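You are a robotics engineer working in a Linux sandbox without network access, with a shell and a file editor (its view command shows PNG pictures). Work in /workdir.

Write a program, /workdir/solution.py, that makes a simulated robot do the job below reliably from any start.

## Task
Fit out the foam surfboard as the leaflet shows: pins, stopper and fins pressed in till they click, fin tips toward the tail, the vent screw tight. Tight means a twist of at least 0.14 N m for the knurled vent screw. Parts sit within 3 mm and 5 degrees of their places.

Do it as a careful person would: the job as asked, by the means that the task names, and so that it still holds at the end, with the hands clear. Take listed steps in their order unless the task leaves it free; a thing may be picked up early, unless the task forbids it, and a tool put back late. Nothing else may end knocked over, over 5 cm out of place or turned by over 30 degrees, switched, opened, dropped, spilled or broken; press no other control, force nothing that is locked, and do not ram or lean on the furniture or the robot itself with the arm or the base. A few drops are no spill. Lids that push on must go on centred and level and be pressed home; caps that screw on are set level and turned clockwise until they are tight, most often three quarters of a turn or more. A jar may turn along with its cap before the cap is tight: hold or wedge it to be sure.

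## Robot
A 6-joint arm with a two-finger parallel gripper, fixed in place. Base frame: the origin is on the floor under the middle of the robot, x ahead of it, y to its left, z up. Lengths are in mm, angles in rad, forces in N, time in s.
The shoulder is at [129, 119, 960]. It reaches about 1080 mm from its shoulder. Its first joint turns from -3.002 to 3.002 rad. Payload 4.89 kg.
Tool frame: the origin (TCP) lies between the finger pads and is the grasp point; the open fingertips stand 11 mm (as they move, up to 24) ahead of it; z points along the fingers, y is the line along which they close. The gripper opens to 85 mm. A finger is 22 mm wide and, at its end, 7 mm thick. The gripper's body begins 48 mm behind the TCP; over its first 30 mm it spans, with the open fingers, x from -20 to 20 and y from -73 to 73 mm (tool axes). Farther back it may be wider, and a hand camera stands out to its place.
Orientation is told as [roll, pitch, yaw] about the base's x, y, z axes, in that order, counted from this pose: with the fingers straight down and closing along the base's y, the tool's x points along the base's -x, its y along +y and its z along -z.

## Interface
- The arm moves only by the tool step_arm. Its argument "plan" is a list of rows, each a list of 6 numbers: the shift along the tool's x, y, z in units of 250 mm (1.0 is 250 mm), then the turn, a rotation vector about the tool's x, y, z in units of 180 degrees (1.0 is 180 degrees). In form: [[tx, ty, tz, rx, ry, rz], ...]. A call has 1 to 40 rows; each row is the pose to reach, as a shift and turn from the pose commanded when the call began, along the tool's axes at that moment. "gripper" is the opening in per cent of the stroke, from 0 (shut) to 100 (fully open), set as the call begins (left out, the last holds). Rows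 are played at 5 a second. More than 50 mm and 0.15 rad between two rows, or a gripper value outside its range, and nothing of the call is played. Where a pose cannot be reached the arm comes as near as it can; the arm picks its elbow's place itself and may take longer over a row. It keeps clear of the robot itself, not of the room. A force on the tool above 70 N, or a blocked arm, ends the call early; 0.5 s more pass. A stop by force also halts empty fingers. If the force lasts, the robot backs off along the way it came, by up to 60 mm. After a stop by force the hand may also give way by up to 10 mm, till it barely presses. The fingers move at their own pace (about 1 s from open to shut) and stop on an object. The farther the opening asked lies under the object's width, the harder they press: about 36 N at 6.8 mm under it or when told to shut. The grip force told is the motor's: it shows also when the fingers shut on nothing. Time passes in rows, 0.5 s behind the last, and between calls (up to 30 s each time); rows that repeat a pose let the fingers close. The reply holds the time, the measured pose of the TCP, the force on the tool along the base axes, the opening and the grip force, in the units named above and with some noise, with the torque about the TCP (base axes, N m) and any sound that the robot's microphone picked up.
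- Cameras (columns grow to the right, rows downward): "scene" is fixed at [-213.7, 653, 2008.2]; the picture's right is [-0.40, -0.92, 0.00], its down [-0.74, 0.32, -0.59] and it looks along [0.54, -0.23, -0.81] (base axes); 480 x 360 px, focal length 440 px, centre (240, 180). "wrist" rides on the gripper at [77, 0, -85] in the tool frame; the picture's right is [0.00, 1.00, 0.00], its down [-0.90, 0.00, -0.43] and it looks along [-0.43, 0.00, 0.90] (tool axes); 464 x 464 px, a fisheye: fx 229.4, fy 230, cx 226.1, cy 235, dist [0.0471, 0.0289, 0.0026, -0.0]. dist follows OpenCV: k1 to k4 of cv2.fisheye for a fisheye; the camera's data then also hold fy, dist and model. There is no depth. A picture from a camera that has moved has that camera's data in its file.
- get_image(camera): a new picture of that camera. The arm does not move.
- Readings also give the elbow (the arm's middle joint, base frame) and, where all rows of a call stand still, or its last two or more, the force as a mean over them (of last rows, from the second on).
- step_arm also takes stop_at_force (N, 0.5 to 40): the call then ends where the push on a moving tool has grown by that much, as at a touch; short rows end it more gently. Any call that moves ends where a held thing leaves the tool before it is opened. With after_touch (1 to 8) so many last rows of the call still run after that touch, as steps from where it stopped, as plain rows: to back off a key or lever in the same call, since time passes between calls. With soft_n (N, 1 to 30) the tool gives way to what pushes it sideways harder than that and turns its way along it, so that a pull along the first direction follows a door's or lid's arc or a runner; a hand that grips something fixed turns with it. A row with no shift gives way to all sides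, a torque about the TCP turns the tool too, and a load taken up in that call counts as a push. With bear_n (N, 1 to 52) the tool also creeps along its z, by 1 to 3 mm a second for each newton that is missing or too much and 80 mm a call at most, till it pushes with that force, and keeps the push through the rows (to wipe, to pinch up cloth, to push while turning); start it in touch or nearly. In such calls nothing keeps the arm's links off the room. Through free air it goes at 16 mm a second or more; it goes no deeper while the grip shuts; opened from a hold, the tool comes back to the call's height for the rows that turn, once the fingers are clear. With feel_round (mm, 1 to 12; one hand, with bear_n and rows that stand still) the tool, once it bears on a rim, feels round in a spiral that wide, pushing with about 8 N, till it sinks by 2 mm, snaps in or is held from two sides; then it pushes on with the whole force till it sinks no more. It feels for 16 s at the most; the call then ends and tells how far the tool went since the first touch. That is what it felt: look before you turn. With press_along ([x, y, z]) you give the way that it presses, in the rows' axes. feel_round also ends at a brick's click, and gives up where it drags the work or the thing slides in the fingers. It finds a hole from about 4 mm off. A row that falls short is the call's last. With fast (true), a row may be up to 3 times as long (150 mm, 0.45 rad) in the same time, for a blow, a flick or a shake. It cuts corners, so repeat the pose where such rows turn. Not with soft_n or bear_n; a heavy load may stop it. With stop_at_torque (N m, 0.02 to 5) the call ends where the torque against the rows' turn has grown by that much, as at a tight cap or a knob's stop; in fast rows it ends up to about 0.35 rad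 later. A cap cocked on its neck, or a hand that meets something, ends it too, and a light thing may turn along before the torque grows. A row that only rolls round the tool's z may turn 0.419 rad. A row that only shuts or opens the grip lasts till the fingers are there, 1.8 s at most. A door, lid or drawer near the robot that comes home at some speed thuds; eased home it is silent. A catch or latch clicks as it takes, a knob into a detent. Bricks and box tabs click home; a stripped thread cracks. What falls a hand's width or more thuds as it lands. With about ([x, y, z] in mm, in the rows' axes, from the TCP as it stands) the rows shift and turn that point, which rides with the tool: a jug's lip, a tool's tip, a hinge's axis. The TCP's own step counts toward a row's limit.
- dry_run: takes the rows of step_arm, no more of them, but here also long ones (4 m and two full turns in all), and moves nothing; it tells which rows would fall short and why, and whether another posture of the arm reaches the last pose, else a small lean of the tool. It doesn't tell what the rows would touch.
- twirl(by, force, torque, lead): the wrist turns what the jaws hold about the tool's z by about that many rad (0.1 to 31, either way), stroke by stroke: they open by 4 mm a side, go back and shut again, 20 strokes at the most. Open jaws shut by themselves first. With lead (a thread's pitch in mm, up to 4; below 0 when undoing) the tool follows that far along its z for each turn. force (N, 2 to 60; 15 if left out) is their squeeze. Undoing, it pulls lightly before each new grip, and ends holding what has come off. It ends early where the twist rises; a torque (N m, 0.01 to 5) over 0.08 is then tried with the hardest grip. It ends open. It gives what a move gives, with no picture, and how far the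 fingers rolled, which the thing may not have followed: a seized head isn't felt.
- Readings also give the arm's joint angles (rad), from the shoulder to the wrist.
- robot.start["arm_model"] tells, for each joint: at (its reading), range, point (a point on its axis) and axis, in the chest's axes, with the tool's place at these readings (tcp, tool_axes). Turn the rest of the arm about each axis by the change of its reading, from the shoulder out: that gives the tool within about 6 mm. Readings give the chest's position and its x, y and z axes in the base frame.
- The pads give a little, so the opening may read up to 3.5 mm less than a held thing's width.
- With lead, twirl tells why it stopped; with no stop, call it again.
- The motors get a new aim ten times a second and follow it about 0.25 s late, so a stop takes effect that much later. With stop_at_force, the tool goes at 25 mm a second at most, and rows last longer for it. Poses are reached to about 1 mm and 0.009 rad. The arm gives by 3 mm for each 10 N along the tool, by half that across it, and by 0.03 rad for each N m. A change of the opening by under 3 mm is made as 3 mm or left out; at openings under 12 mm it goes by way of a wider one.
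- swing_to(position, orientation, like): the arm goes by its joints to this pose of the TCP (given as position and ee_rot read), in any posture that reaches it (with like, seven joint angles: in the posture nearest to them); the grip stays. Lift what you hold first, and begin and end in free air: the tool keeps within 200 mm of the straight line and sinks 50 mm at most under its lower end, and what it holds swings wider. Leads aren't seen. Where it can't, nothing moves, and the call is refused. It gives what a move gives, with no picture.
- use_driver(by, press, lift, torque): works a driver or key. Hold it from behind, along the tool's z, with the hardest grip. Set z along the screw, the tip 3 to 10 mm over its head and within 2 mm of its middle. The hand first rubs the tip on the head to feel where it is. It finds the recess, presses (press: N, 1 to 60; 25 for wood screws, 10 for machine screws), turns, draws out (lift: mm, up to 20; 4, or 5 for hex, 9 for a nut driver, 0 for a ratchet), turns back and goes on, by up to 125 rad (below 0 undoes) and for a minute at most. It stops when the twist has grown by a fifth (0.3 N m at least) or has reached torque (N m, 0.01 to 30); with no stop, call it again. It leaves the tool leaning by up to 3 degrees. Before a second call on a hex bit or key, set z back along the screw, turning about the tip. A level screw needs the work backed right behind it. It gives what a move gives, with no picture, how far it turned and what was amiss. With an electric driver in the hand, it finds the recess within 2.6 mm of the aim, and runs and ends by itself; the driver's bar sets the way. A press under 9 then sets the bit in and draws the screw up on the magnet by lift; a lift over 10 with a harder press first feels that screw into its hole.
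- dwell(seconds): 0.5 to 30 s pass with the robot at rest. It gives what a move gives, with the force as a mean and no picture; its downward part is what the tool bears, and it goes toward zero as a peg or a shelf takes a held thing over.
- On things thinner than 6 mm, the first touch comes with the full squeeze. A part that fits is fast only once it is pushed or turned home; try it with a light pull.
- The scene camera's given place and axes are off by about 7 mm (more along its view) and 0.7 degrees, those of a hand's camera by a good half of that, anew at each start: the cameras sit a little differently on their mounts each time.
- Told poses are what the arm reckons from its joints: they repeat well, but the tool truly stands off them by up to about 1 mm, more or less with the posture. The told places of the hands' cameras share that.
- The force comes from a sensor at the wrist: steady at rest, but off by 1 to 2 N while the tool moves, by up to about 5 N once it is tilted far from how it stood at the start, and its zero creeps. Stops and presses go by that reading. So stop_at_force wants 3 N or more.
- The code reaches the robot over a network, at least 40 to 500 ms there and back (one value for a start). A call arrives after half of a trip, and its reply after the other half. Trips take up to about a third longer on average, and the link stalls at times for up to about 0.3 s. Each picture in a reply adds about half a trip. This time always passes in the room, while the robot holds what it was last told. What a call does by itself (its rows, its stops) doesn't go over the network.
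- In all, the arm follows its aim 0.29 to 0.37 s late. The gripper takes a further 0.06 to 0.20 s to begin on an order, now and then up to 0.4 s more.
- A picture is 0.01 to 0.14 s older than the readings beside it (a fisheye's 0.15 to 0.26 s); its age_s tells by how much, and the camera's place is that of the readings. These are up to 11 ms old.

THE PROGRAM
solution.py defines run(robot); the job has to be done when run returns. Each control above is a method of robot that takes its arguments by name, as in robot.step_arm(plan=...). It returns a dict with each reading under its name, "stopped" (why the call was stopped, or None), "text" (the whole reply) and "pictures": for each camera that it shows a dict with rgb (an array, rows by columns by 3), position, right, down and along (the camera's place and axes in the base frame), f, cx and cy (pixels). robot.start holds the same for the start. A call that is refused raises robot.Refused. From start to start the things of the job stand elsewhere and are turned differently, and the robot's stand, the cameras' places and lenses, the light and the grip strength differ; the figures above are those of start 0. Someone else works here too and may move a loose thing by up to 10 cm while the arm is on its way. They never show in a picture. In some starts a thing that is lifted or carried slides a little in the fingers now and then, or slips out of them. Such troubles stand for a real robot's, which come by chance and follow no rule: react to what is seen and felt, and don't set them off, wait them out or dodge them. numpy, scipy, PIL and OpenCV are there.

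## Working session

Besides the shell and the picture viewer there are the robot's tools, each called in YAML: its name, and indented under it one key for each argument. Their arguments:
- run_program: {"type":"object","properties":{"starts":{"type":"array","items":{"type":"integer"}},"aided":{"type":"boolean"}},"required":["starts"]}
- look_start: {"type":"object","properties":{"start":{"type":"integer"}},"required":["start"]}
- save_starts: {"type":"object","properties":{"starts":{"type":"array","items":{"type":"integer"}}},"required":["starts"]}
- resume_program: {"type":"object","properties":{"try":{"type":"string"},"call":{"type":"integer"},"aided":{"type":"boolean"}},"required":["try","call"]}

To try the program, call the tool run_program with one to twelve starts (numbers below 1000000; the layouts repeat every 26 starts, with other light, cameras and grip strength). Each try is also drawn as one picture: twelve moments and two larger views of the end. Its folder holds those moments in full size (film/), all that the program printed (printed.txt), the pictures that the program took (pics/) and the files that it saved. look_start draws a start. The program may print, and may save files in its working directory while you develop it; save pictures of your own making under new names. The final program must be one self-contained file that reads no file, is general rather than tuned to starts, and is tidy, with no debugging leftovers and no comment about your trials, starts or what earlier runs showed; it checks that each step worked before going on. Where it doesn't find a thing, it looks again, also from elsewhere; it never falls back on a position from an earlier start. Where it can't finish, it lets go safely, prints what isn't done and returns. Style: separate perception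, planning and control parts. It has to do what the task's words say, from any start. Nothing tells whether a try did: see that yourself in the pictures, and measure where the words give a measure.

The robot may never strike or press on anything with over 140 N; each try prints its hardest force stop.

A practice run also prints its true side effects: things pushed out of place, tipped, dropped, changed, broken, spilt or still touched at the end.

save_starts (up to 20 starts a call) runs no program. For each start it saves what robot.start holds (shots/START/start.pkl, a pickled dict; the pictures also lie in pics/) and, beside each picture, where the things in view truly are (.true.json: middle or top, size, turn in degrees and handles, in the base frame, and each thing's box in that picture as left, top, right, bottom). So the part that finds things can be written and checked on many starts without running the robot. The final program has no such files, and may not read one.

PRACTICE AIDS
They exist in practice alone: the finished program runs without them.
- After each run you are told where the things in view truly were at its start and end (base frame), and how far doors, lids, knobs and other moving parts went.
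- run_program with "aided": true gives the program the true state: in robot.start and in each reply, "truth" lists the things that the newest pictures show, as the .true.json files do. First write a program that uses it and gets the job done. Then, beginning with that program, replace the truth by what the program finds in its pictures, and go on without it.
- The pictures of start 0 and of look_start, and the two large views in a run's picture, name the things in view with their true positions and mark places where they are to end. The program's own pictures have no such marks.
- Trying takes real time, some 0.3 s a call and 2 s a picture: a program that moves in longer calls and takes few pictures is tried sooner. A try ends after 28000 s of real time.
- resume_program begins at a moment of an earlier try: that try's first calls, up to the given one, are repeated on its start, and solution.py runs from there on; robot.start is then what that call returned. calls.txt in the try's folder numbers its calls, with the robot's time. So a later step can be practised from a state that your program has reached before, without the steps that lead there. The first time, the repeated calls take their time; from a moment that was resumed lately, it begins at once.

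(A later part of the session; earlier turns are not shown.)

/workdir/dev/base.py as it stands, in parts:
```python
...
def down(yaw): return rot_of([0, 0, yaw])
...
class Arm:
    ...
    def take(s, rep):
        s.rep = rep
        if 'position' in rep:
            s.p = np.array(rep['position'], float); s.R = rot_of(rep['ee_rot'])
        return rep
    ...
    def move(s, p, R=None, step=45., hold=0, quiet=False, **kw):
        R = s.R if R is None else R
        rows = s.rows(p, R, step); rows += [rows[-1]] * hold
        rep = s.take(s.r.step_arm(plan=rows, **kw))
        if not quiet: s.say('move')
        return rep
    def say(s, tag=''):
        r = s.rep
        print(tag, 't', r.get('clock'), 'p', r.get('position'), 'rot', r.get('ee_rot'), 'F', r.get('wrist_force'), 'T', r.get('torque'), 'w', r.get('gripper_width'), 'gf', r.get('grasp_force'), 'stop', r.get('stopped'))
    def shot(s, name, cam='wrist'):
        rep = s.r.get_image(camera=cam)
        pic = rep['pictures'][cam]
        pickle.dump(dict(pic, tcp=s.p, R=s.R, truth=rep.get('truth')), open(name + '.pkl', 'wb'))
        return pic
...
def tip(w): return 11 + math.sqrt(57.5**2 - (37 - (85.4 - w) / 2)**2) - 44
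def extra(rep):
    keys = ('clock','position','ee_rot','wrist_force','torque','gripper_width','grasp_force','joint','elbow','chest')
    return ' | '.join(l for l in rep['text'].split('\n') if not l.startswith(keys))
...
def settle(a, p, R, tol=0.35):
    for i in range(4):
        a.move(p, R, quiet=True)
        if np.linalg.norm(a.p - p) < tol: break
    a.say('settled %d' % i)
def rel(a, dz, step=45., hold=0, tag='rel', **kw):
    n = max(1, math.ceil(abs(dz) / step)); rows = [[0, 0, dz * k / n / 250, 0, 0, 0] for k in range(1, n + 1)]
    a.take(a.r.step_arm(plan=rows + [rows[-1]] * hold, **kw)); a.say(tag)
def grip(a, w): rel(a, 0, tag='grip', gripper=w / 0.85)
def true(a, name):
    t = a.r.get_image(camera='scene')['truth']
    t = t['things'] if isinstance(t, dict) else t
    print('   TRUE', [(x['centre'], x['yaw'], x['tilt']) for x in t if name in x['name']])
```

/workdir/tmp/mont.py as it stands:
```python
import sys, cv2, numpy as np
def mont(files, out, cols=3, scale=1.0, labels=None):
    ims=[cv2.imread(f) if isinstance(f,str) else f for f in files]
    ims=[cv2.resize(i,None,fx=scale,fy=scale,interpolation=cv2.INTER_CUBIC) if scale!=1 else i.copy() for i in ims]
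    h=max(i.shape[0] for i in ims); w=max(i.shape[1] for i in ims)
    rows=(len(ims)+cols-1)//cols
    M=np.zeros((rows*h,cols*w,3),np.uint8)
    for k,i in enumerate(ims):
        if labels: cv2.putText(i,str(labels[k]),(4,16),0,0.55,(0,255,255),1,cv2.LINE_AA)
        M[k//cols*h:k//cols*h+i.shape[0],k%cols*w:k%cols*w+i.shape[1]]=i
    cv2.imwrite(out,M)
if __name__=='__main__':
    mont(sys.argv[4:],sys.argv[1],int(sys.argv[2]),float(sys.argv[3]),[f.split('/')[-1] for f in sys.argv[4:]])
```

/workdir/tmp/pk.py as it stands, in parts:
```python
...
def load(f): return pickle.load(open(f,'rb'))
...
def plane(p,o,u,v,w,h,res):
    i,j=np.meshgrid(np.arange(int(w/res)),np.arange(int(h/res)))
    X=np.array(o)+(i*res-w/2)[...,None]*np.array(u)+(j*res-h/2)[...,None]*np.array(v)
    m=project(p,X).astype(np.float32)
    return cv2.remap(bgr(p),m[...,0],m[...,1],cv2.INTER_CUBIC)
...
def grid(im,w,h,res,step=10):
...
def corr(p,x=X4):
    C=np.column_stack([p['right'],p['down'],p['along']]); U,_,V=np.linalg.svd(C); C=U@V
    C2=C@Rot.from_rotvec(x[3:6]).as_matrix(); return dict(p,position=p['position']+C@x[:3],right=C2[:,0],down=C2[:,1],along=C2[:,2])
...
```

```bash
cd /workdir; cat $(ls -d runs/* | tail -1)/printed.txt | head -52 | cut -c1-260
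```

```text
move 4.1 [660.7, 167.2, 950.1] [0.0, 0.0, 0.0] F [-0.1, 0.0, 0.2] T [0.0, -0.02, 0.01] w 51.2 0.0 
settled 3 9.8 [659.9, 167.8, 778.3] [0.0, 0.0, 0.0] F [0.0, 0.2, 0.3] T [-0.03, 0.0, 0.0] w 51.2 0.0 
grip 11.9 [660.0, 167.8, 778.7] [0.0, 0.0, 0.0] F [0.1, 0.0, 3.0] T [0.0, 0.06, 0.0] w 34.0 33.3 mean force: [-0.06, 0.07, 2.22]
move 13.6 [659.7, 168.4, 929.0] [0.0, 0.0, 0.0] F [-0.3, -0.3, -0.5] T [0.05, -0.05, -0.01] w 34.0 32.9 
move 16.0 [691.1, -130.5, 929.8] [0.002, 0.0, 0.0] F [-0.3, -0.2, -0.8] T [0.03, -0.04, 0.01] w 34.0 33.0 
settled 3 20.3 [690.6, -130.7, 871.8] [0.0, -0.002, 0.0] F [0.1, 0.1, 0.0] T [-0.01, 0.0, -0.01] w 34.0 32.8 
rel 23.6 [691.5, -130.6, 855.4] [0.002, -0.002, -0.002] F [0.9, 0.0, 1.3] T [0.03, 0.06, -0.01] w 34.0 32.9 stopped in row 11: the force on the tool changed by as much as was asked; the commanded pose now lies on the row's line, as far along as the tool got
grip 24.8 [691.4, -130.6, 855.4] [0.002, -0.002, -0.002] F [0.0, 0.0, 0.3] T [0.01, 0.01, 0.01] w 50.4 0.1 mean force: [0.35, -0.05, 0.49]
rel 25.8 [690.3, -130.2, 894.7] [0.0, -0.002, -0.002] F [0.0, 0.2, -0.5] T [-0.03, 0.0, -0.01] w 50.4 0.1 
   TRUE [([672.0, 62.0, 752.0], -78.0, 0), ([625.0, -131.0, 842.0], -90.0, 0), ([655.0, 258.0, 752.0], -89.0, 0)]
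grip 27.8 [690.6, -130.3, 895.5] [0.002, -0.002, -0.002] F [-0.1, -0.2, -0.5] T [0.03, 0.0, 0.0] w 10.4 0.1 mean force: [-0.12, -0.15, -0.39]
move 28.8 [691.2, -130.2, 867.8] [0.0, -0.002, -0.002] F [-0.1, 0.8, 9.0] T [0.01, 0.05, 0.02] w 10.0 0.0 
rel 31.2 [691.3, -129.9, 867.9] [0.002, 0.002, -0.002] F [0.4, 0.5, 1.8] T [0.05, -0.04, 0.01] w 10.0 0.2 stopped in row 9: the force on the tool changed by as much as was asked; the commanded pose now lies on the row's line, as far along as the tool got
rel 32.4 [691.1, -129.7, 947.2] [0.0, -0.001, -0.002] F [0.2, 0.1, -0.4] T [-0.01, 0.04, -0.01] w 10.4 0.2 
   TRUE [([672.0, 62.0, 752.0], -78.0, 0), ([624.0, -131.0, 842.0], -89.0, 0), ([655.0, 258.0, 752.0], -89.0, 0)]
move 35.2 [653.4, 257.3, 950.4] [-0.004, 0.004, 0.023] F [0.2, -0.6, 0.2] T [0.11, 0.04, 0.0] w 51.6 0.1 
settled 1 37.9 [655.0, 257.7, 778.4] [0.004, -0.003, 0.013] F [0.1, 0.3, 0.3] T [-0.05, 0.02, 0.01] w 51.6 0.0 
grip 39.3 [655.0, 257.7, 778.5] [0.003, -0.004, 0.021] F [0.4, 0.2, 0.7] T [-0.03, 0.05, 0.01] w 34.0 34.3 mean force: [0.2, 0.21, 0.39]
move 41.0 [655.4, 257.9, 930.1] [0.0, 0.002, 0.021] F [0.0, 0.0, -0.9] T [0.01, 0.01, -0.01] w 34.0 33.7 
move 44.3 [809.6, -7.3, 930.8] [-0.002, 0.003, -0.004] F [-0.5, 0.0, -0.1] T [0.01, -0.06, 0.01] w 34.0 33.5 
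settled 3 49.5 [810.5, -7.2, 872.7] [-0.003, -0.007, -0.005] F [-0.2, 0.2, -0.5] T [-0.01, 0.0, 0.01] w 34.0 34.2 
rel 52.8 [810.8, -7.6, 853.5] [-0.002, -0.003, -0.004] F [-1.2, -0.1, 5.5] T [0.05, 0.07, 0.03] w 34.0 34.1 
grip 54.4 [810.8, -7.6, 853.5] [-0.002, -0.005, -0.004] F [-0.3, 0.2, 0.4] T [-0.02, -0.04, 0.01] w 50.0 0.1 mean force: [-0.12, 0.21, 0.4]
rel 55.4 [810.8, -7.6, 890.8] [-0.002, -0.005, -0.004] F [-0.1, 0.2, -0.2] T [-0.03, -0.01, -0.01] w 50.0 0.1 
   TRUE [([672.0, 62.0, 752.0], -78.0, 0), ([624.0, -131.0, 842.0], -89.0, 0), ([811.0, -8.0, 826.0], -90.0, 0)]
grip 57.4 [810.9, -7.6, 890.8] [-0.002, -0.005, -0.004] F [0.0, -0.2, -0.5] T [0.01, 0.0, -0.01] w 10.0 0.1 mean force: [-0.01, -0.07, -0.37]
move 58.5 [810.8, -7.6, 864.7] [0.0, -0.002, -0.004] F [0.0, -0.2, -0.1] T [0.04, 0.0, 0.01] w 10.0 0.1 
rel 61.4 [810.7, -7.6, 862.5] [0.0, 0.0, -0.004] F [0.5, 0.0, 1.2] T [0.02, 0.03, 0.0] w 10.0 0.1 stopped in row 10: the force on the tool changed by as much as was asked; the commanded pose now lies on the row's line, as far along as the tool got
rel 62.6 [810.7, -7.7, 942.2] [-0.002, 0.0, -0.004] F [-0.3, 0.1, -0.5] T [0.01, -0.03, 0.01] w 10.0 0.1 
   TRUE [([672.0, 62.0, 752.0], -78.0, 0), ([624.0, -131.0, 842.0], -89.0, 0), ([811.0, -8.0, 826.0], -90.0, 0)]
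move 65.6 [642.5, -395.8, 929.2] [0.005, -0.003, 0.005] F [0.0, 0.1, -0.1] T [-0.03, 0.02, 0.01] w 38.8 0.1 
settled 0 67.2 [641.0, -395.3, 794.0] [-0.005, 0.005, -0.004] F [0.1, 0.0, 0.3] T [0.01, 0.03, 0.01] w 38.8 0.1 
grip 68.9 [641.0, -395.2, 793.9] [-0.007, 0.005, -0.003] F [-0.1, 0.3, 0.6] T [0.01, 0.0, 0.0] w 17.6 33.3 mean force: [-0.02, 0.31, 0.55]
move 70.5 [639.9, -395.5, 930.2] [0.002, -0.004, -0.003] F [-0.2, 0.0, -0.6] T [0.01, -0.03, -0.01] w 17.6 33.9 
move 72.7 [626.3, -129.8, 927.1] [0.005, -0.002, 0.005] F [0.6, -0.2, -0.1] T [0.05, 0.09, 0.0] w 17.6 34.1 
settled 3 76.8 [627.4, -130.5, 884.9] [-0.002, 0.001, -0.002] F [-0.5, -0.4, 0.1] T [0.07, -0.07, 0.0] w 17.6 34.0 
rel 78.2 [627.5, -130.3, 883.9] [-0.002, 0.001, -0.002] F [-0.4, -0.1, 0.3] T [0.01, -0.09, 0.01] w 17.6 33.9 stopped in row 3: the force on the tool changed by as much as was asked; the commanded pose now lies on the row's line, as far along as the tool got
rel 79.5 [627.5, -130.3, 883.9] [-0.002, 0.001, -0.002] F [-1.1, 0.2, 4.3] T [0.04, -0.03, 0.01] w 17.6 33.3 
rel 80.7 [627.7, -130.3, 883.8] [-0.004, 0.001, -0.002] F [-2.2, 0.8, 11.3] T [0.08, 0.03, 0.0] w 17.6 33.8 
rel 81.9 [627.7, -130.5, 883.8] [-0.002, -0.003, 0.0] F [-1.5, 2.1, 15.4] T [0.1, -0.03, 0.0] w 17.6 34.1 
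rel 83.1 [627.8, -130.6, 883.7] [-0.002, -0.003, 0.0] F [-2.5, 3.1, 22.3] T [0.1, 0.02, 0.0] w 17.6 33.2 
rel 84.3 [628.5, -130.5, 883.3] [-0.005, -0.007, -0.002] F [-1.1, 1.3, 25.6] T [0.09, -0.03, 0.01] w 17.6 33.8 
grip 86.6 [628.6, -130.5, 883.5] [-0.005, -0.007, -0.002] F [-0.6, -0.1, -0.1] T [0.01, -0.07, 0.01] w 35.2 0.0 mean force: [-0.44, -0.07, 0.1]
rel 87.8 [627.0, -130.4, 921.5] [-0.001, 0.002, -0.002] F [0.0, -0.2, -0.6] T [0.04, 0.01, -0.02] w 35.2 0.0 
   TRUE [([628.0, -131.0, 855.0], -90.0, 0), ([641.0, -455.0, 765.0], -90.0, 0), ([691.0, -395.0, 765.0], -90.0, 0), ([691.0, -455.0, 765.0], -90.0, 0), ([741.0, -395.0, 765.0], -90.0, 0), ([741.0, -455.0, 765.0], -90.0, 0)]
move 90.6 [641.0, -455.2, 929.2] [0.001, 0.003, 0.0] F [0.5, -0.1, 0.0] T [0.01, 0.08, 0.02] w 38.4 0.1 
settled 3 95.3 [641.2, -454.9, 793.8] [0.0, 0.004, 0.0] F [0.0, -0.4, 0.4] T [0.06, 0.01, 0.0] w 38.4 0.1 
grip 97.0 [640.7, -455.1, 794.0] [-0.009, 0.0, 0.0] F [0.4, -0.2, 0.0] T [0.03, 0.06, 0.0] w 17.6 34.4 mean force: [0.31, -0.08, 0.04]
move 98.6 [640.7, -454.8, 929.9] [0.0, 0.004, 0.0] F [-0.1, 0.0, 0.0] T [0.02, 0.0, -0.01] w 17.6 33.4 
move 102.1 [754.9, -131.5, 927.7] [0.003, -0.003, 0.0] F [0.2, -0.2, -0.4] T [0.03, 0.04, 0.0] w 17.6 33.4 
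settled 3 107.2 [754.8, -130.1, 884.4] [-0.004, -0.007, 0.0] F [0.4, -0.1, 0.1] T [0.03, 0.06, 0.0] w 17.6 33.7 
rel 109.5 [754.5, -130.1, 875.0] [-0.004, -0.007, 0.0] F [0.3, -0.3, -2.8] T [0.04, 0.01, 0.02] w 17.6 34.5 stopped in row 8: the force on the tool changed by as much as was asked; the commanded pose now lies on the row's line, as far along as the tool got
```

```bash
cd /workdir/tmp; python3 -c "
from mont import *; from pk import *
n=['box_held0','box_over0','box_held120','box_over120','box_in120','pin_held64','pin_over64','pin_in64']
P=[load('../runs/007_start4/%s.pkl'%c) for c in n]
mont([gam(bgr(p)[::-1,::-1].copy(),.8) for p in P],'m1.png',4,1,n)
for p in P[:2]: print([(x['centre'],x['yaw']) for x in p['truth'] if 'box' in x['name']])
"
```

```text
[([672.0, 62.0, 752.0], -78.0), ([594.0, 169.0, 903.0], -90.0), ([655.0, 258.0, 752.0], -89.0)]
[([672.0, 62.0, 752.0], -78.0), ([625.0, -130.0, 845.0], -90.0), ([655.0, 258.0, 752.0], -89.0)]
```

View /workdir/tmp/m1.png

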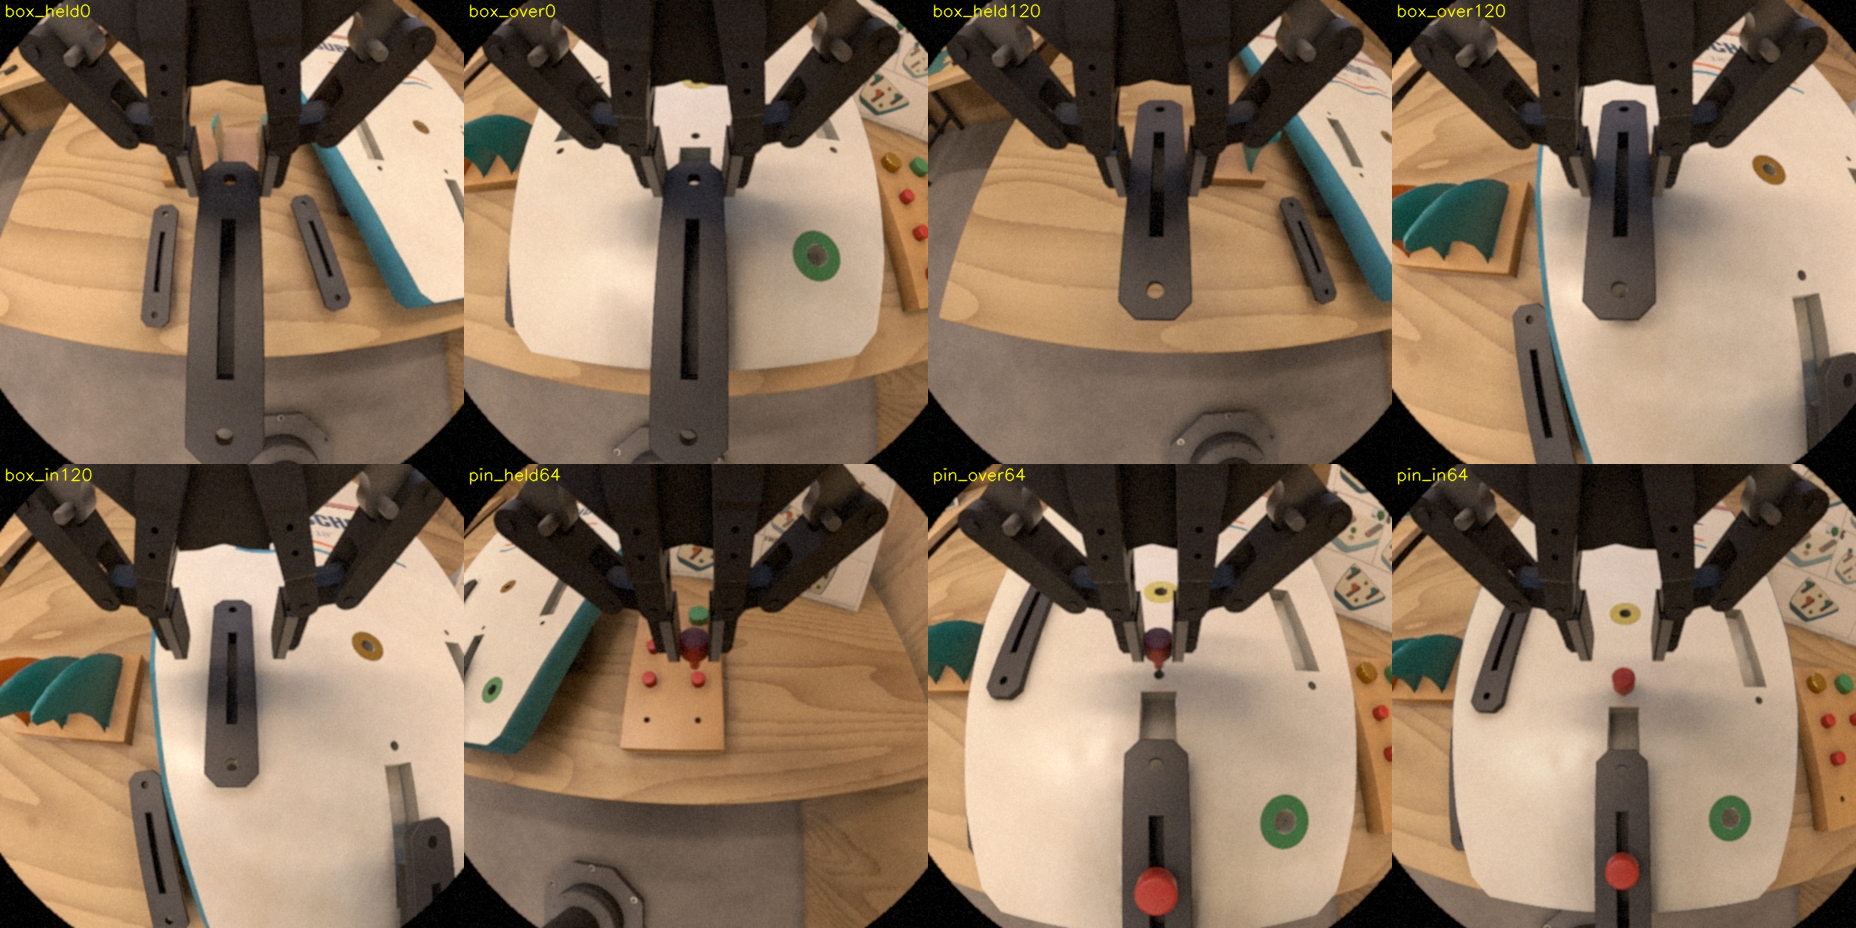

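```bash
cd /workdir; cat >> dev/base.py <<'E'
def truth(a, name, near):
    t = a.r.get_image(camera='wrist')['truth']
    c = [x for x in t if name in x['name']]
    x = min(c, key=lambda x: np.hypot(x['centre'][0]-near[0], x['centre'][1]-near[1]))
    return np.array(x['centre']), math.radians(x['yaw'] + 90), x['tilt']
def _say(s, tag=''):
    r = s.rep
    print(tag, r.get('clock'), r.get('position'), 'F', r.get('wrist_force'), 'T', r.get('torque'), 'w', r.get('gripper_width'), r.get('grasp_force'), extra(r).replace("the commanded pose now lies on the row's line, as far along as the tool got",''))
Arm.say = _say
E
cat > dev/e1.py <<'E'
def run(robot):
    a = Arm(robot)
    O=np.array([691,-130,830.])
    boxes=[(660,168),(655,258),(672,62)]
    for n,((x,y),(u,v)) in enumerate(zip(boxes,[(0,0),(120,122),(120,-122)])):
        R=down(0)
        a.move([x,y,950],R,gripper=55,quiet=True)
        for z in (830,800,755+tip(34)):
            c,yaw,_=truth(a,'box',(x,y)); x,y=c[:2]; R=down(yaw); print(c)
            settle(a,np.array([x,y,z]),R)
        grip(a,0)
        a.move([x,y,930],R,quiet=True)
        R=down(0); P=O+[u,v,0]
        a.move(P+[0,0,100],R,quiet=True)
        settle(a,P+[0,0,15+3+tip(34)],R)
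        rel(a,21,step=2,stop_at_force=8)
        grip(a,50); rel(a,-40); print(truth(a,'box',P))
    for n,((x,y),(u,v)) in enumerate(zip([(641,-395),(641,-455),(691,-395),(691,-455),(741,-395),(741,-455)],[(-64,0),(64,0),(56,122),(184,122),(56,-122),(184,-122)])):
        R=down(0)
        a.move([x,y,930],R,gripper=45,quiet=True)
        settle(a,np.array([x,y,769.5+tip(18)]),R)
        grip(a,0)
        a.move([x,y,930],R,quiet=True)
        P=O+[u,v,8]
        a.move(P+[0,0,90],R,quiet=True)
        settle(a,P+[0,0,21.5+3+tip(18)],R)
        if n<2:
            rel(a,26,step=2,stop_at_force=6)
            for i in range(6): rel(a,2,hold=1)
        elif n<4:
            rel(a,30,step=1.5,stop_at_force=25)
        else:
            rel(a,0,hold=10,bear_n=25)
        grip(a,35); rel(a,-50); print(truth(a,'pin',P))
E
cat dev/base.py dev/e1.py > solution.py
```

```text
(no output)
```

run_program:
  starts: [4]
  aided: true

```text
start 4: the program ran to its end; ended at 242 s after 176 calls; force stops 6, the hardest at 78 N; side effects: none; picture: runs/008_start4/film.png
truly, at the start (base frame, mm): fin box middle [672.0, 62.0, 752.0], turned -78.0 degrees; fin box middle [660.0, 168.0, 752.0], turned -90.0 degrees; fin box middle [655.0, 258.0, 752.0], turned -89.0 degrees; push pin middle [641.0, -395.0, 765.0], turned -90.0 degrees; push pin middle [641.0, -455.0, 765.0], turned -90.0 degrees; push pin middle [691.0, -395.0, 765.0], turned -90.0 degrees; push pin middle [691.0, -455.0, 765.0], turned -90.0 degrees; push pin middle [741.0, -395.0, 765.0], turned -90.0 degrees; push pin middle [741.0, -455.0, 765.0], turned -90.0 degrees; knurled vent screw middle [796.0, -395.0, 769.0], turned -90.0 degrees; leash stopper middle [796.0, -455.0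, 768.0], turned -90.0 degrees; centre fin middle [821.0, 250.0, 810.0], turned -90.0 degrees; side fin middle [821.0, 190.0, 805.0], turned -90.0 degrees; side fin middle [821.0, 130.0, 805.0], turned -90.0 degrees
truly, at the end (base frame, mm): fin box middle [672.0, 62.0, 752.0], turned -78.0 degrees; fin box middle [691.0, -130.0, 826.0], turned -90.0 degrees; fin box middle [811.0, -8.0, 826.0], turned -90.0 degrees; push pin middle [627.0, -130.0, 840.0], turned -90.0 degrees; push pin middle [755.0, -130.0, 840.0], turned -90.0 degrees; push pin middle [747.0, -8.0, 835.0], turned -90.0 degrees; push pin middle [875.0, -8.0, 835.0], turned -90.0 degrees; push pin middle [747.0, -252.0, 830.0], turned -90.0 degrees; push pin middle [875.0, -252.0, 830.0], turned -90.0 degrees; knurled vent screw middle [796.0, -395.0, 769.0], turned -90.0 degrees; leash stopper middle [796.0, -455.0, 768.0], turned -90.0 degrees; centre fin middle [821.0, 250.0, 810.0], turned -90.0 degrees; side fin middle [821.0, 190.0, 805.0], turned -90.0 degrees; side fin middle [821.0, 130.0, 805.0], turned -90.0 degrees; leaflet middle [999.0, -579.0, 873.0], turned -102.0 degrees
 [0.8, -0.1, 0.0] T [0.03, 0.1, 0.02] w 17.6 33.6 mean force: [0.7, -0.23, -0.01] | stops so far: 6, the hardest at 78 N
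settled 3 190.3 [875.7, -7.6, 886.4] F [-0.1, -0.4, 0.2] T [0.06, 0.0, 0.01] w 17.6 33.7 stops so far: 6, the hardest at 78 N
rel 195.1 [874.7, -8.0, 864.8] F [-8.0, -0.6, 15.4] T [0.04, 0.14, 0.01] w 17.6 34.0 heard: snap | stops so far: 6, the hardest at 78 N
grip 197.4 [874.6, -8.1, 864.8] F [0.4, -0.1, 0.4] T [0.03, 0.05, 0.02] w 35.2 0.0 mean force: [0.04, -0.09, 0.27] | stops so far: 6, the hardest at 78 N
rel 198.6 [875.5, -7.8, 906.1] F [0.2, 0.2, -0.5] T [-0.01, 0.03, 0.0] w 35.2 0.0 stops so far: 6, the hardest at 78 N
(array([875.,  -8., 835.]), 0.0, 1)
settled 0 203.2 [741.2, -394.9, 793.8] F [0.3, -0.2, 0.0] T [0.04, 0.06, 0.01] w 38.4 0.2 stops so far: 6, the hardest at 78 N
grip 204.7 [741.2, -394.8, 793.7] F [0.4, -0.2, 0.3] T [0.04, 0.08, 0.0] w 17.6 33.5 mean force: [0.43, -0.31, 0.28] | stops so far: 6, the hardest at 78 N
settled 3 212.0 [747.2, -252.8, 886.5] F [-0.1, -0.3, -0.5] T [0.04, -0.01, 0.01] w 17.6 33.6 stops so far: 6, the hardest at 78 N
rel 215.0 [747.3, -252.0, 858.4] F [-5.2, 3.3, 24.1] T [0.09, 0.22, 0.02] w 17.6 33.7 mean force: [-2.39, 1.47, 11.46] | heard: snap | stops so far: 6, the hardest at 78 N
grip 217.3 [747.3, -252.0, 858.5] F [0.2, -0.3, 0.6] T [0.02, 0.02, 0.01] w 35.2 0.0 mean force: [0.22, -0.3, 0.57] | stops so far: 6, the hardest at 78 N
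rel 218.5 [747.5, -252.3, 896.9] F [0.3, -0.2, -0.6] T [0.04, 0.05, 0.01] w 35.2 0.1 stops so far: 6, the hardest at 78 N
(array([ 747., -252.,  830.]), 0.0, 0)
settled 3 225.5 [741.5, -454.8, 794.6] F [-0.1, -0.4, -0.1] T [0.06, -0.01, 0.01] w 38.4 0.1 stops so far: 6, the hardest at 78 N
grip 227.1 [741.5, -454.8, 794.5] F [0.1, -0.2, -0.1] T [0.04, 0.01, 0.0] w 17.6 33.8 mean force: [-0.06, -0.3, -0.19] | stops so far: 6, the hardest at 78 N
settled 3 234.8 [875.0, -252.1, 887.3] F [0.0, -0.3, -0.4] T [0.05, 0.01, 0.01] w 17.6 33.6 stops so far: 6, the hardest at 78 N
rel 237.8 [875.5, -252.1, 859.5] F [-1.3, -0.3, 22.8] T [0.13, 0.05, 0.0] w 17.6 33.8 mean force: [-0.8, 0.1, 11.38] | heard: snap | stops so far: 6, the hardest at 78 N
grip 240.1 [875.5, -252.1, 859.6] F [-0.1, -0.6, 0.2] T [0.09, -0.02, 0.01] w 35.2 0.0 mean force: [-0.05, -0.69, 0.41] | stops so far: 6, the hardest at 78 N
rel 241.3 [874.4, -251.9, 895.8] F [0.1, -0.1, -0.2] T [0.03, 0.02, 0.0] w 35.2 0.1 stops so far: 6, the hardest at 78 N
(array([ 875., -252.,  830.]), 0.0, 0)
```

```bash
cd /workdir; cat $(ls -d runs/* | tail -1)/printed.txt | head -62 | cut -c1-220
```

```text
[660. 168. 752.]
settled 0 4.8 [660.2, 168.2, 830.1] F [0.2, -0.1, 0.4] T [0.03, 0.03, 0.01] w 47.2 0.1 
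[660. 168. 752.]
settled 1 7.0 [659.9, 168.1, 799.8] F [-0.1, 0.0, 0.4] T [0.02, -0.02, -0.01] w 47.2 0.1 
[660. 168. 752.]
settled 3 11.3 [660.1, 168.1, 778.1] F [-0.4, -0.1, 0.4] T [0.03, -0.05, 0.01] w 47.2 0.0 
grip 12.7 [660.2, 168.1, 778.2] F [-0.3, -0.2, 0.2] T [0.03, -0.04, 0.0] w 34.0 34.2 mean force: [-0.35, -0.24, 0.35]
settled 3 22.8 [690.9, -130.1, 870.9] F [-0.5, -0.1, 0.2] T [0.03, -0.06, 0.02] w 34.0 34.3 
rel 25.8 [691.3, -130.1, 853.4] F [-1.9, 0.7, 6.8] T [0.05, -0.03, 0.02] w 34.0 33.9 
grip 28.0 [691.4, -130.1, 853.5] F [-0.3, -0.1, -0.1] T [0.04, -0.04, 0.0] w 50.0 0.0 mean force: [-0.09, 0.01, 0.15]
rel 29.0 [691.1, -130.0, 889.9] F [-0.4, -0.2, -0.5] T [0.03, -0.06, -0.01] w 50.0 0.1 
(array([ 691., -130.,  826.]), 0.0, 0)
[655. 258. 752.]
settled 3 36.5 [654.9, 257.9, 829.7] F [0.2, -0.3, 0.2] T [0.04, 0.03, 0.01] w 46.8 0.0 
[655. 258. 752.]
settled 3 40.8 [654.8, 258.0, 799.5] F [0.2, -0.3, 0.4] T [0.05, 0.04, 0.02] w 46.8 0.0 
[655. 258. 752.]
settled 3 45.1 [654.7, 257.7, 778.8] F [-0.3, 0.0, 0.1] T [0.01, -0.03, -0.01] w 46.8 0.0 
grip 46.8 [654.7, 257.6, 778.9] F [-0.1, 0.2, 0.3] T [0.0, 0.01, 0.0] w 34.0 34.5 mean force: [-0.07, 0.03, 0.26]
settled 3 54.9 [811.7, -8.9, 871.1] F [0.0, 0.0, -0.1] T [0.0, 0.02, 0.0] w 34.0 34.0 
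rel 57.9 [810.7, -8.3, 853.5] F [-1.7, 0.4, 5.7] T [-0.06, -0.01, 0.03] w 34.0 34.2 
grip 59.8 [810.6, -8.3, 853.5] F [0.0, -0.3, 0.3] T [0.03, 0.02, 0.0] w 50.0 0.1 mean force: [-0.07, 0.04, 0.33]
rel 60.8 [810.9, -8.2, 890.9] F [0.1, -0.1, -0.6] T [0.02, 0.03, 0.0] w 50.0 0.1 
(array([811.,  -8., 826.]), 0.0, 0)
[672.  62. 752.]
settled 3 67.3 [672.2, 62.3, 829.8] F [0.2, 0.2, -0.3] T [-0.02, 0.03, 0.01] w 46.8 0.0 
[672.  62. 752.]
settled 3 71.7 [672.8, 63.2, 810.0] F [-3.5, 3.7, 2.8] T [-0.24, -0.13, -0.06] w 46.4 0.1 stops so far: 2, the hardest at 78 N | stopped in row 1: the force on the tool passed its limit at 78 N (the readings are from aft
[672.  62. 752.]
settled 3 76.9 [674.4, 66.6, 807.0] F [-5.7, 3.5, 5.8] T [-0.29, -0.2, -0.16] w 49.2 0.1 stops so far: 6, the hardest at 78 N | stopped in row 1: the force on the tool passed its limit at 72 N (the readings are from afte
grip 78.5 [675.2, 66.9, 806.7] F [-0.3, -0.1, -0.8] T [0.03, -0.04, 0.0] w 0.0 27.8 mean force: [-1.05, 0.43, 0.81] | stops so far: 6, the hardest at 78 N
settled 3 86.7 [811.7, -252.4, 871.5] F [0.0, 0.4, -0.2] T [-0.07, 0.01, -0.02] w 0.0 26.9 stops so far: 6, the hardest at 78 N
rel 89.7 [811.4, -252.5, 850.5] F [0.0, 0.3, 0.3] T [-0.04, 0.01, 0.0] w 0.0 26.8 stops so far: 6, the hardest at 78 N
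grip 91.5 [811.1, -252.6, 851.3] F [-0.3, 0.1, 0.7] T [-0.01, -0.03, 0.01] w 49.6 0.1 mean force: [0.37, 0.18, -1.26] | stops so far: 6, the hardest at 78 N
rel 92.6 [811.0, -252.4, 890.2] F [-0.1, 0.0, -0.7] T [0.0, 0.0, -0.02] w 49.6 0.1 stops so far: 6, the hardest at 78 N
(array([ 691., -130.,  826.]), 0.0, 0)
settled 3 99.5 [640.9, -395.7, 794.1] F [0.1, -0.4, 0.2] T [0.06, 0.01, -0.01] w 38.8 0.1 stops so far: 6, the hardest at 78 N
grip 101.1 [640.8, -395.7, 794.0] F [-0.2, -0.2, 0.1] T [0.03, -0.01, -0.01] w 17.6 33.7 mean force: [-0.09, -0.35, 0.13] | stops so far: 6, the hardest at 78 N
settled 1 106.8 [627.1, -130.0, 887.2] F [0.4, -0.4, 0.3] T [0.06, 0.06, 0.01] w 17.6 33.4 stops so far: 6, the hardest at 78 N
rel 109.1 [626.9, -130.0, 875.0] F [0.4, -0.2, -2.5] T [0.01, 0.02, -0.01] w 17.6 33.7 stops so far: 6, the hardest at 78 N | stopped in row 9: the force on the tool changed by as much as was asked; 
rel 110.3 [626.9, -130.0, 875.4] F [-0.3, 0.1, 3.0] T [0.03, 0.06, -0.01] w 17.6 34.2 stops so far: 6, the hardest at 78 N
rel 111.5 [626.7, -130.0, 873.5] F [-0.1, 0.4, 3.0] T [-0.02, 0.06, 0.0] w 17.6 34.6 stops so far: 6, the hardest at 78 N
rel 112.8 [626.8, -129.8, 871.5] F [-0.5, 0.4, 2.8] T [-0.01, 0.02, 0.0] w 17.6 33.7 stops so far: 6, the hardest at 78 N
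rel 114.0 [626.8, -130.0, 870.4] F [-0.9, 0.5, 4.8] T [0.03, 0.07, -0.01] w 17.6 33.4 stops so far: 6, the hardest at 78 N
rel 115.2 [626.9, -130.0, 870.1] F [-1.7, 0.9, 7.9] T [0.03, 0.08, -0.01] w 17.6 33.8 stops so far: 6, the hardest at 78 N
rel 116.4 [627.0, -130.1, 868.9] F [-2.5, 1.4, 10.8] T [0.04, 0.13, -0.01] w 17.6 33.4 stops so far: 6, the hardest at 78 N
grip 118.3 [627.0, -130.1, 868.9] F [-0.3, 0.2, 0.2] T [-0.03, -0.03, -0.01] w 35.2 0.1 mean force: [0.01, 0.16, 0.41] | stops so far: 6, the hardest at 78 N
rel 119.5 [626.5, -130.0, 913.5] F [-0.3, -0.4, -0.3] T [0.05, -0.04, -0.01] w 35.2 0.1 stops so far: 6, the hardest at 78 N
(array([ 627., -130.,  840.]), 0.0, 0)
settled 3 126.8 [641.7, -454.8, 793.8] F [0.1, -0.1, 0.0] T [0.02, 0.01, 0.01] w 38.4 0.1 stops so far: 6, the hardest at 78 N
grip 128.4 [641.6, -454.9, 793.7] F [0.1, -0.2, 0.1] T [0.04, 0.02, 0.02] w 17.6 33.9 mean force: [0.1, -0.25, 0.03] | stops so far: 6, the hardest at 78 N
settled 1 134.5 [755.0, -130.1, 886.8] F [0.1, -0.2, 0.2] T [0.03, 0.01, 0.02] w 17.6 34.5 stops so far: 6, the hardest at 78 N
rel 137.0 [755.1, -130.2, 873.8] F [1.2, -0.2, -2.7] T [0.01, 0.02, 0.0] w 17.6 34.0 stops so far: 6, the hardest at 78 N | stopped in row 9: the force on the tool changed by as much as was asked; 
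rel 138.2 [755.1, -130.1, 874.9] F [0.0, 0.0, 2.7] T [0.02, 0.06, 0.0] w 17.6 33.8 stops so far: 6, the hardest at 78 N
rel 139.4 [755.1, -129.9, 873.0] F [0.5, -0.1, 2.8] T [0.03, 0.13, 0.0] w 17.6 33.4 stops so far: 6, the hardest at 78 N
rel 140.6 [754.8, -130.1, 871.5] F [1.4, 0.6, 2.8] T [0.1, -0.04, 0.0] w 17.6 33.7 stops so far: 6, the hardest at 78 N
rel 141.9 [755.0, -130.2, 870.8] F [-0.5, 0.2, 4.9] T [0.07, 0.07, 0.01] w 17.6 33.6 stops so far: 6, the hardest at 78 N
rel 143.1 [755.1, -130.0, 869.8] F [0.2, 1.3, 7.6] T [0.11, 0.05, 0.02] w 17.6 34.2 stops so far: 6, the hardest at 78 N
rel 144.3 [755.1, -129.9, 868.9] F [-1.9, 1.1, 10.4] T [0.04, 0.17, 0.03] w 17.6 33.9 stops so far: 6, the hardest at 78 N
grip 146.2 [755.1, -129.8, 868.9] F [0.1, -0.3, 0.2] T [0.05, 0.02, 0.02] w 35.2 0.0 mean force: [0.28, -0.1, 0.2] | stops so far: 6, the hardest at 78 N
rel 147.4 [754.8, -129.9, 913.3] F [0.2, 0.1, -0.4] T [0.0, 0.05, -0.01] w 35.2 0.0 stops so far: 6, the hardest at 78 N
(array([ 755., -130.,  840.]), 0.0, 1)
```

```bash
cd /workdir
cd tmp; python3 -c "
from mont import *; from pk import *
import json
P={c:corr(load('../runs/004_start4/%s.pkl'%c)) for c in 'abcdef'}
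def G2(p,o,w,h,res): return grid(plane(p,o,[1,0,0],[0,-1,0],w,h,res),w,h,res,50)
cv2.imwrite('m1.png',np.hstack([G2(P['d'],[691+100,-130,830],560,560,.7),G2(P['f'],[691+100,-130+250,764],560,560,.7)]))
for s in range(26):
    t=json.load(open(f'../shots/{s}/pics/000_scene.true.json'))['things']
    f=[x for x in t if x['name']=='centre fin'][0]; a=np.radians(f['yaw']+90); R=np.array([[np.cos(a),-np.sin(a)],[np.sin(a),np.cos(a)]])
    O=np.array(f['centre'][:2])-R@[130,380]
    print(s,O.round(),f['yaw']+90,[(*((np.array(x['centre'][:2])-O)@R).round().astype(int).tolist(),int(x['yaw']-f['yaw'])) for x in t if x['name']=='fin box'])
"
```

```text
0 [580. 396.] 45.0 [(-26, 241, 9), (-32, 313, -5), (-35, 394, 3)]
1 [580. 396.] 45.0 [(-31, 204, -2), (-36, 279, 3), (-28, 384, -8)]
2 [ 591. -330.] 0.0 [(22, 200, -3), (-42, 300, -7), (-37, 381, 8)]
3 [581. 396.] 45.0 [(-34, 198, 19), (-40, 298, -4), (-41, 420, 3)]
4 [ 691. -130.] 0.0 [(-19, 192, 12), (-31, 298, 0), (-36, 388, 1)]
5 [ 691. -130.] 0.0 [(-43, 199, 9), (-31, 292, -18), (-26, 376, 5)]
6 [581. 255.] 45.0 [(67, 201, 1), (-41, 275, -7), (-48, 383, 32)]
7 [581. 396.] 45.0 [(-38, 229, -8), (-45, 297, -1), (-35, 371, -7)]
8 [580. 396.] 45.0 [(-27, 205, 8), (-47, 306, -11), (-43, 390, 2)]
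9 [581. 396.] 45.0 [(-26, 229, -3), (-35, 306, -10), (-43, 391, 16)]
10 [ 591. -130.] 0.0 [(48, 202, -6), (-29, 282, -3), (-31, 420, -9)]
11 [ 691. -130.] 0.0 [(-16, 185, 2), (-41, 262, 11), (-47, 361, 2)]
12 [580. 396.] 45.0 [(-26, 248, 0), (-34, 318, 1), (-42, 382, 0)]
13 [581. 396.] 45.0 [(-37, 240, 6), (-25, 310, 0), (-38, 371, 2)]
14 [ 396. -581.] -45.0 [(56, 207, -12), (-40, 294, -10), (-43, 413, 18)]
15 [ 691. -130.] 0.0 [(-43, 188, 3), (-45, 271, -5), (-48, 398, -4)]
16 [581. 396.] 45.0 [(-31, 251, -6), (-27, 322, 2), (-36, 386, -5)]
17 [ 491. -230.] 0.0 [(24, 198, 0), (-51, 300, 0), (-36, 381, 21)]
18 [581. 396.] 45.0 [(-29, 191, 6), (-49, 323, 2), (-27, 421, -9)]
19 [ 691. -130.] 0.0 [(26, 202, -11), (-24, 272, -3), (-46, 373, -1)]
20 [581. 396.] 45.0 [(-43, 216, -6), (-27, 309, -9), (-31, 391, -7)]
21 [580. 396.] 45.0 [(-50, 230, -1), (-35, 309, 10), (-38, 384, 1)]
22 [581. 396.] 45.0 [(-49, 238, 2), (-51, 299, -1), (-46, 401, -16)]
23 [581. 396.] 45.0 [(-33, 207, 5), (-23, 275, -2), (-34, 411, -9)]
24 [581. 396.] 45.0 [(-18, 212, -8), (-36, 316, 6), (-32, 412, 2)]
25 [581. 396.] 45.0 [(42, 196, -3), (-39, 294, 2), (-41, 422, -9)]
```

View /workdir/tmp/m1.png

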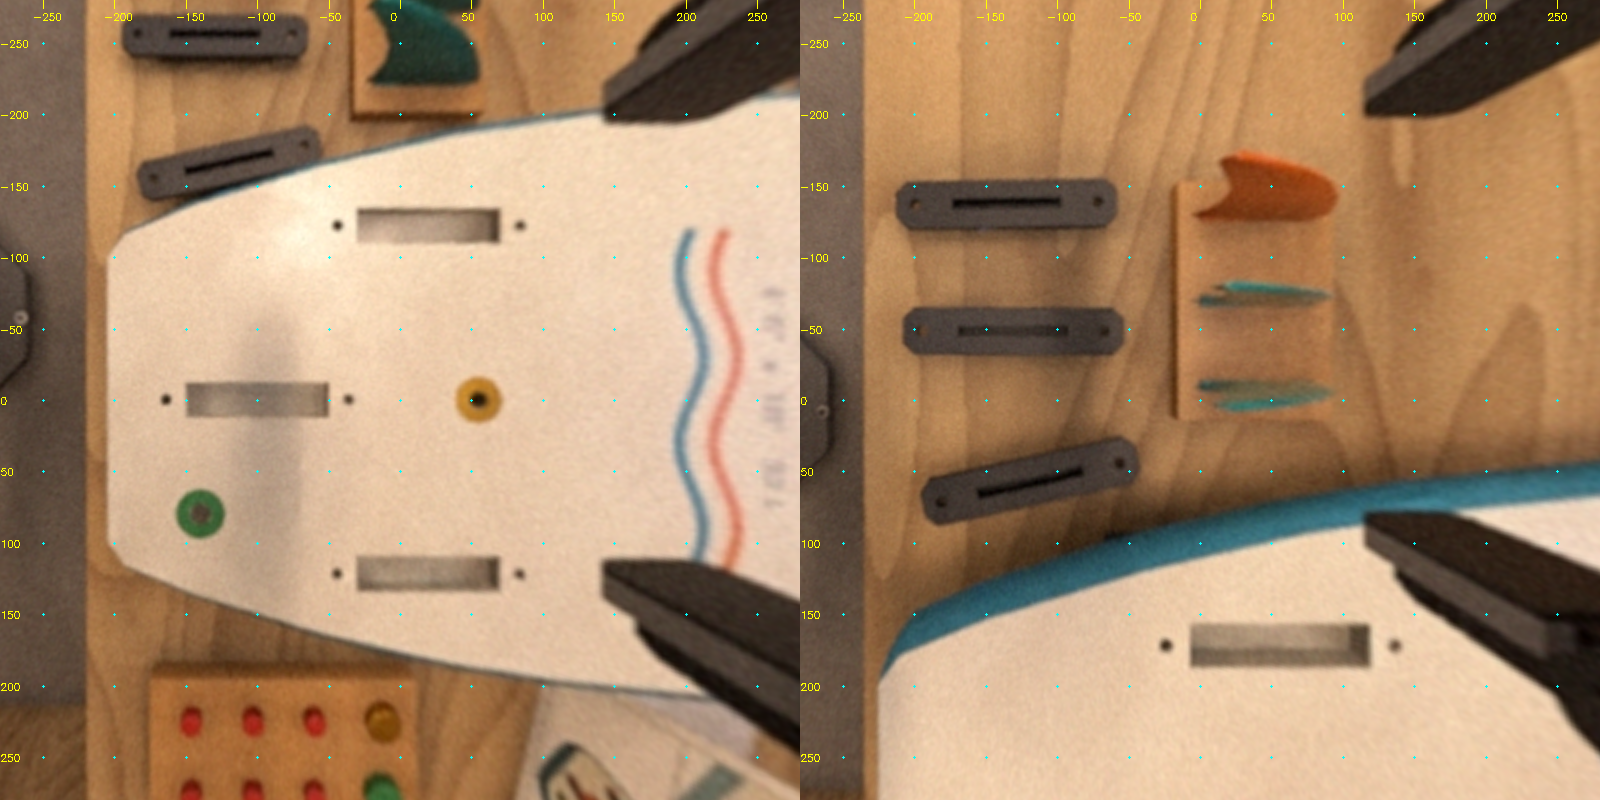

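```bash
cd /workdir
cat > dev/e1.py <<'E'
def run(robot):
    a = Arm(robot)
    O=np.array([691,-130,830.]); R=down(0)
    a.move([875,-252,930],R,quiet=True)
    x,y=796,-395
    a.move([x,y,930],R,gripper=55,quiet=True)
    settle(a,np.array([x,y,770+tip(28)]),R)
    grip(a,0)
    a.move([x,y,930],R,quiet=True); a.shot('vent_held')
    P=O+[155,0,0]
    a.move(P+[0,0,90],R,quiet=True)
    settle(a,P+[0,0,14+3+tip(28)],R); a.shot('vent_over')
    rel(a,15,step=1.5,stop_at_force=6); print(truth(a,'vent',P))
    for i in range(3):
        a.take(robot.twirl(by=12,force=15,torque=0.2,lead=1.5)); a.say('twirl'); print(truth(a,'vent',P), a.rep['ee_rot'])
        if 'twist' in a.rep['text']: break
    rel(a,-50); a.shot('vent_in')
    x,y=796,-455
    a.move([a.p[0],a.p[1],930],R,quiet=True)
    a.move([x,y,930],R,gripper=55,quiet=True)
    settle(a,np.array([x,y,770+tip(30)]),R)
    grip(a,0)
    a.move([x,y,930],R,quiet=True); a.shot('stop_held')
    P=O+[-40,-80,0]
    a.move(P+[0,0,90],R,quiet=True)
    settle(a,P+[0,0,16+3+tip(30)],R); a.shot('stop_over')
    for i in range(9): rel(a,3)
    grip(a,45); rel(a,-50); print(truth(a,'stopper',P))
    for (y,u,v) in ((130,120,122),(250,0,0)):
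        x=832
        a.move([a.p[0],a.p[1],1010],R,quiet=True)
        a.move([x,y,1010],R,gripper=30,quiet=True)
        a.move([x,y,900],R,quiet=True); a.shot('fin_above%d'%u)
        settle(a,np.array([x,y,800+tip(7)]),R); a.shot('fin_at%d'%u)
        grip(a,0)
        rel(a,-25,step=5)
        a.move([x,y,1010],R,quiet=True); a.shot('fin_held%d'%u)
        P=O+[u,v,8]
        a.move([P[0],P[1],1010],R,quiet=True)
        settle(a,P+[0,0,53+3+tip(7)],R); a.shot('fin_over%d'%u)
        for i in range(9): rel(a,3)
        grip(a,25); rel(a,-100); print(truth(a,'fin',P)); a.shot('fin_in%d'%u)
    true(a,' fin')
E
cat dev/base.py dev/e1.py | sed "s/'elbow','chest')/'elbow','chest','stops so far')/" > solution.py; sed -i "s/'elbow','chest')/'elbow','chest','stops so far')/" dev/base.py
```

```text
(no output)
```

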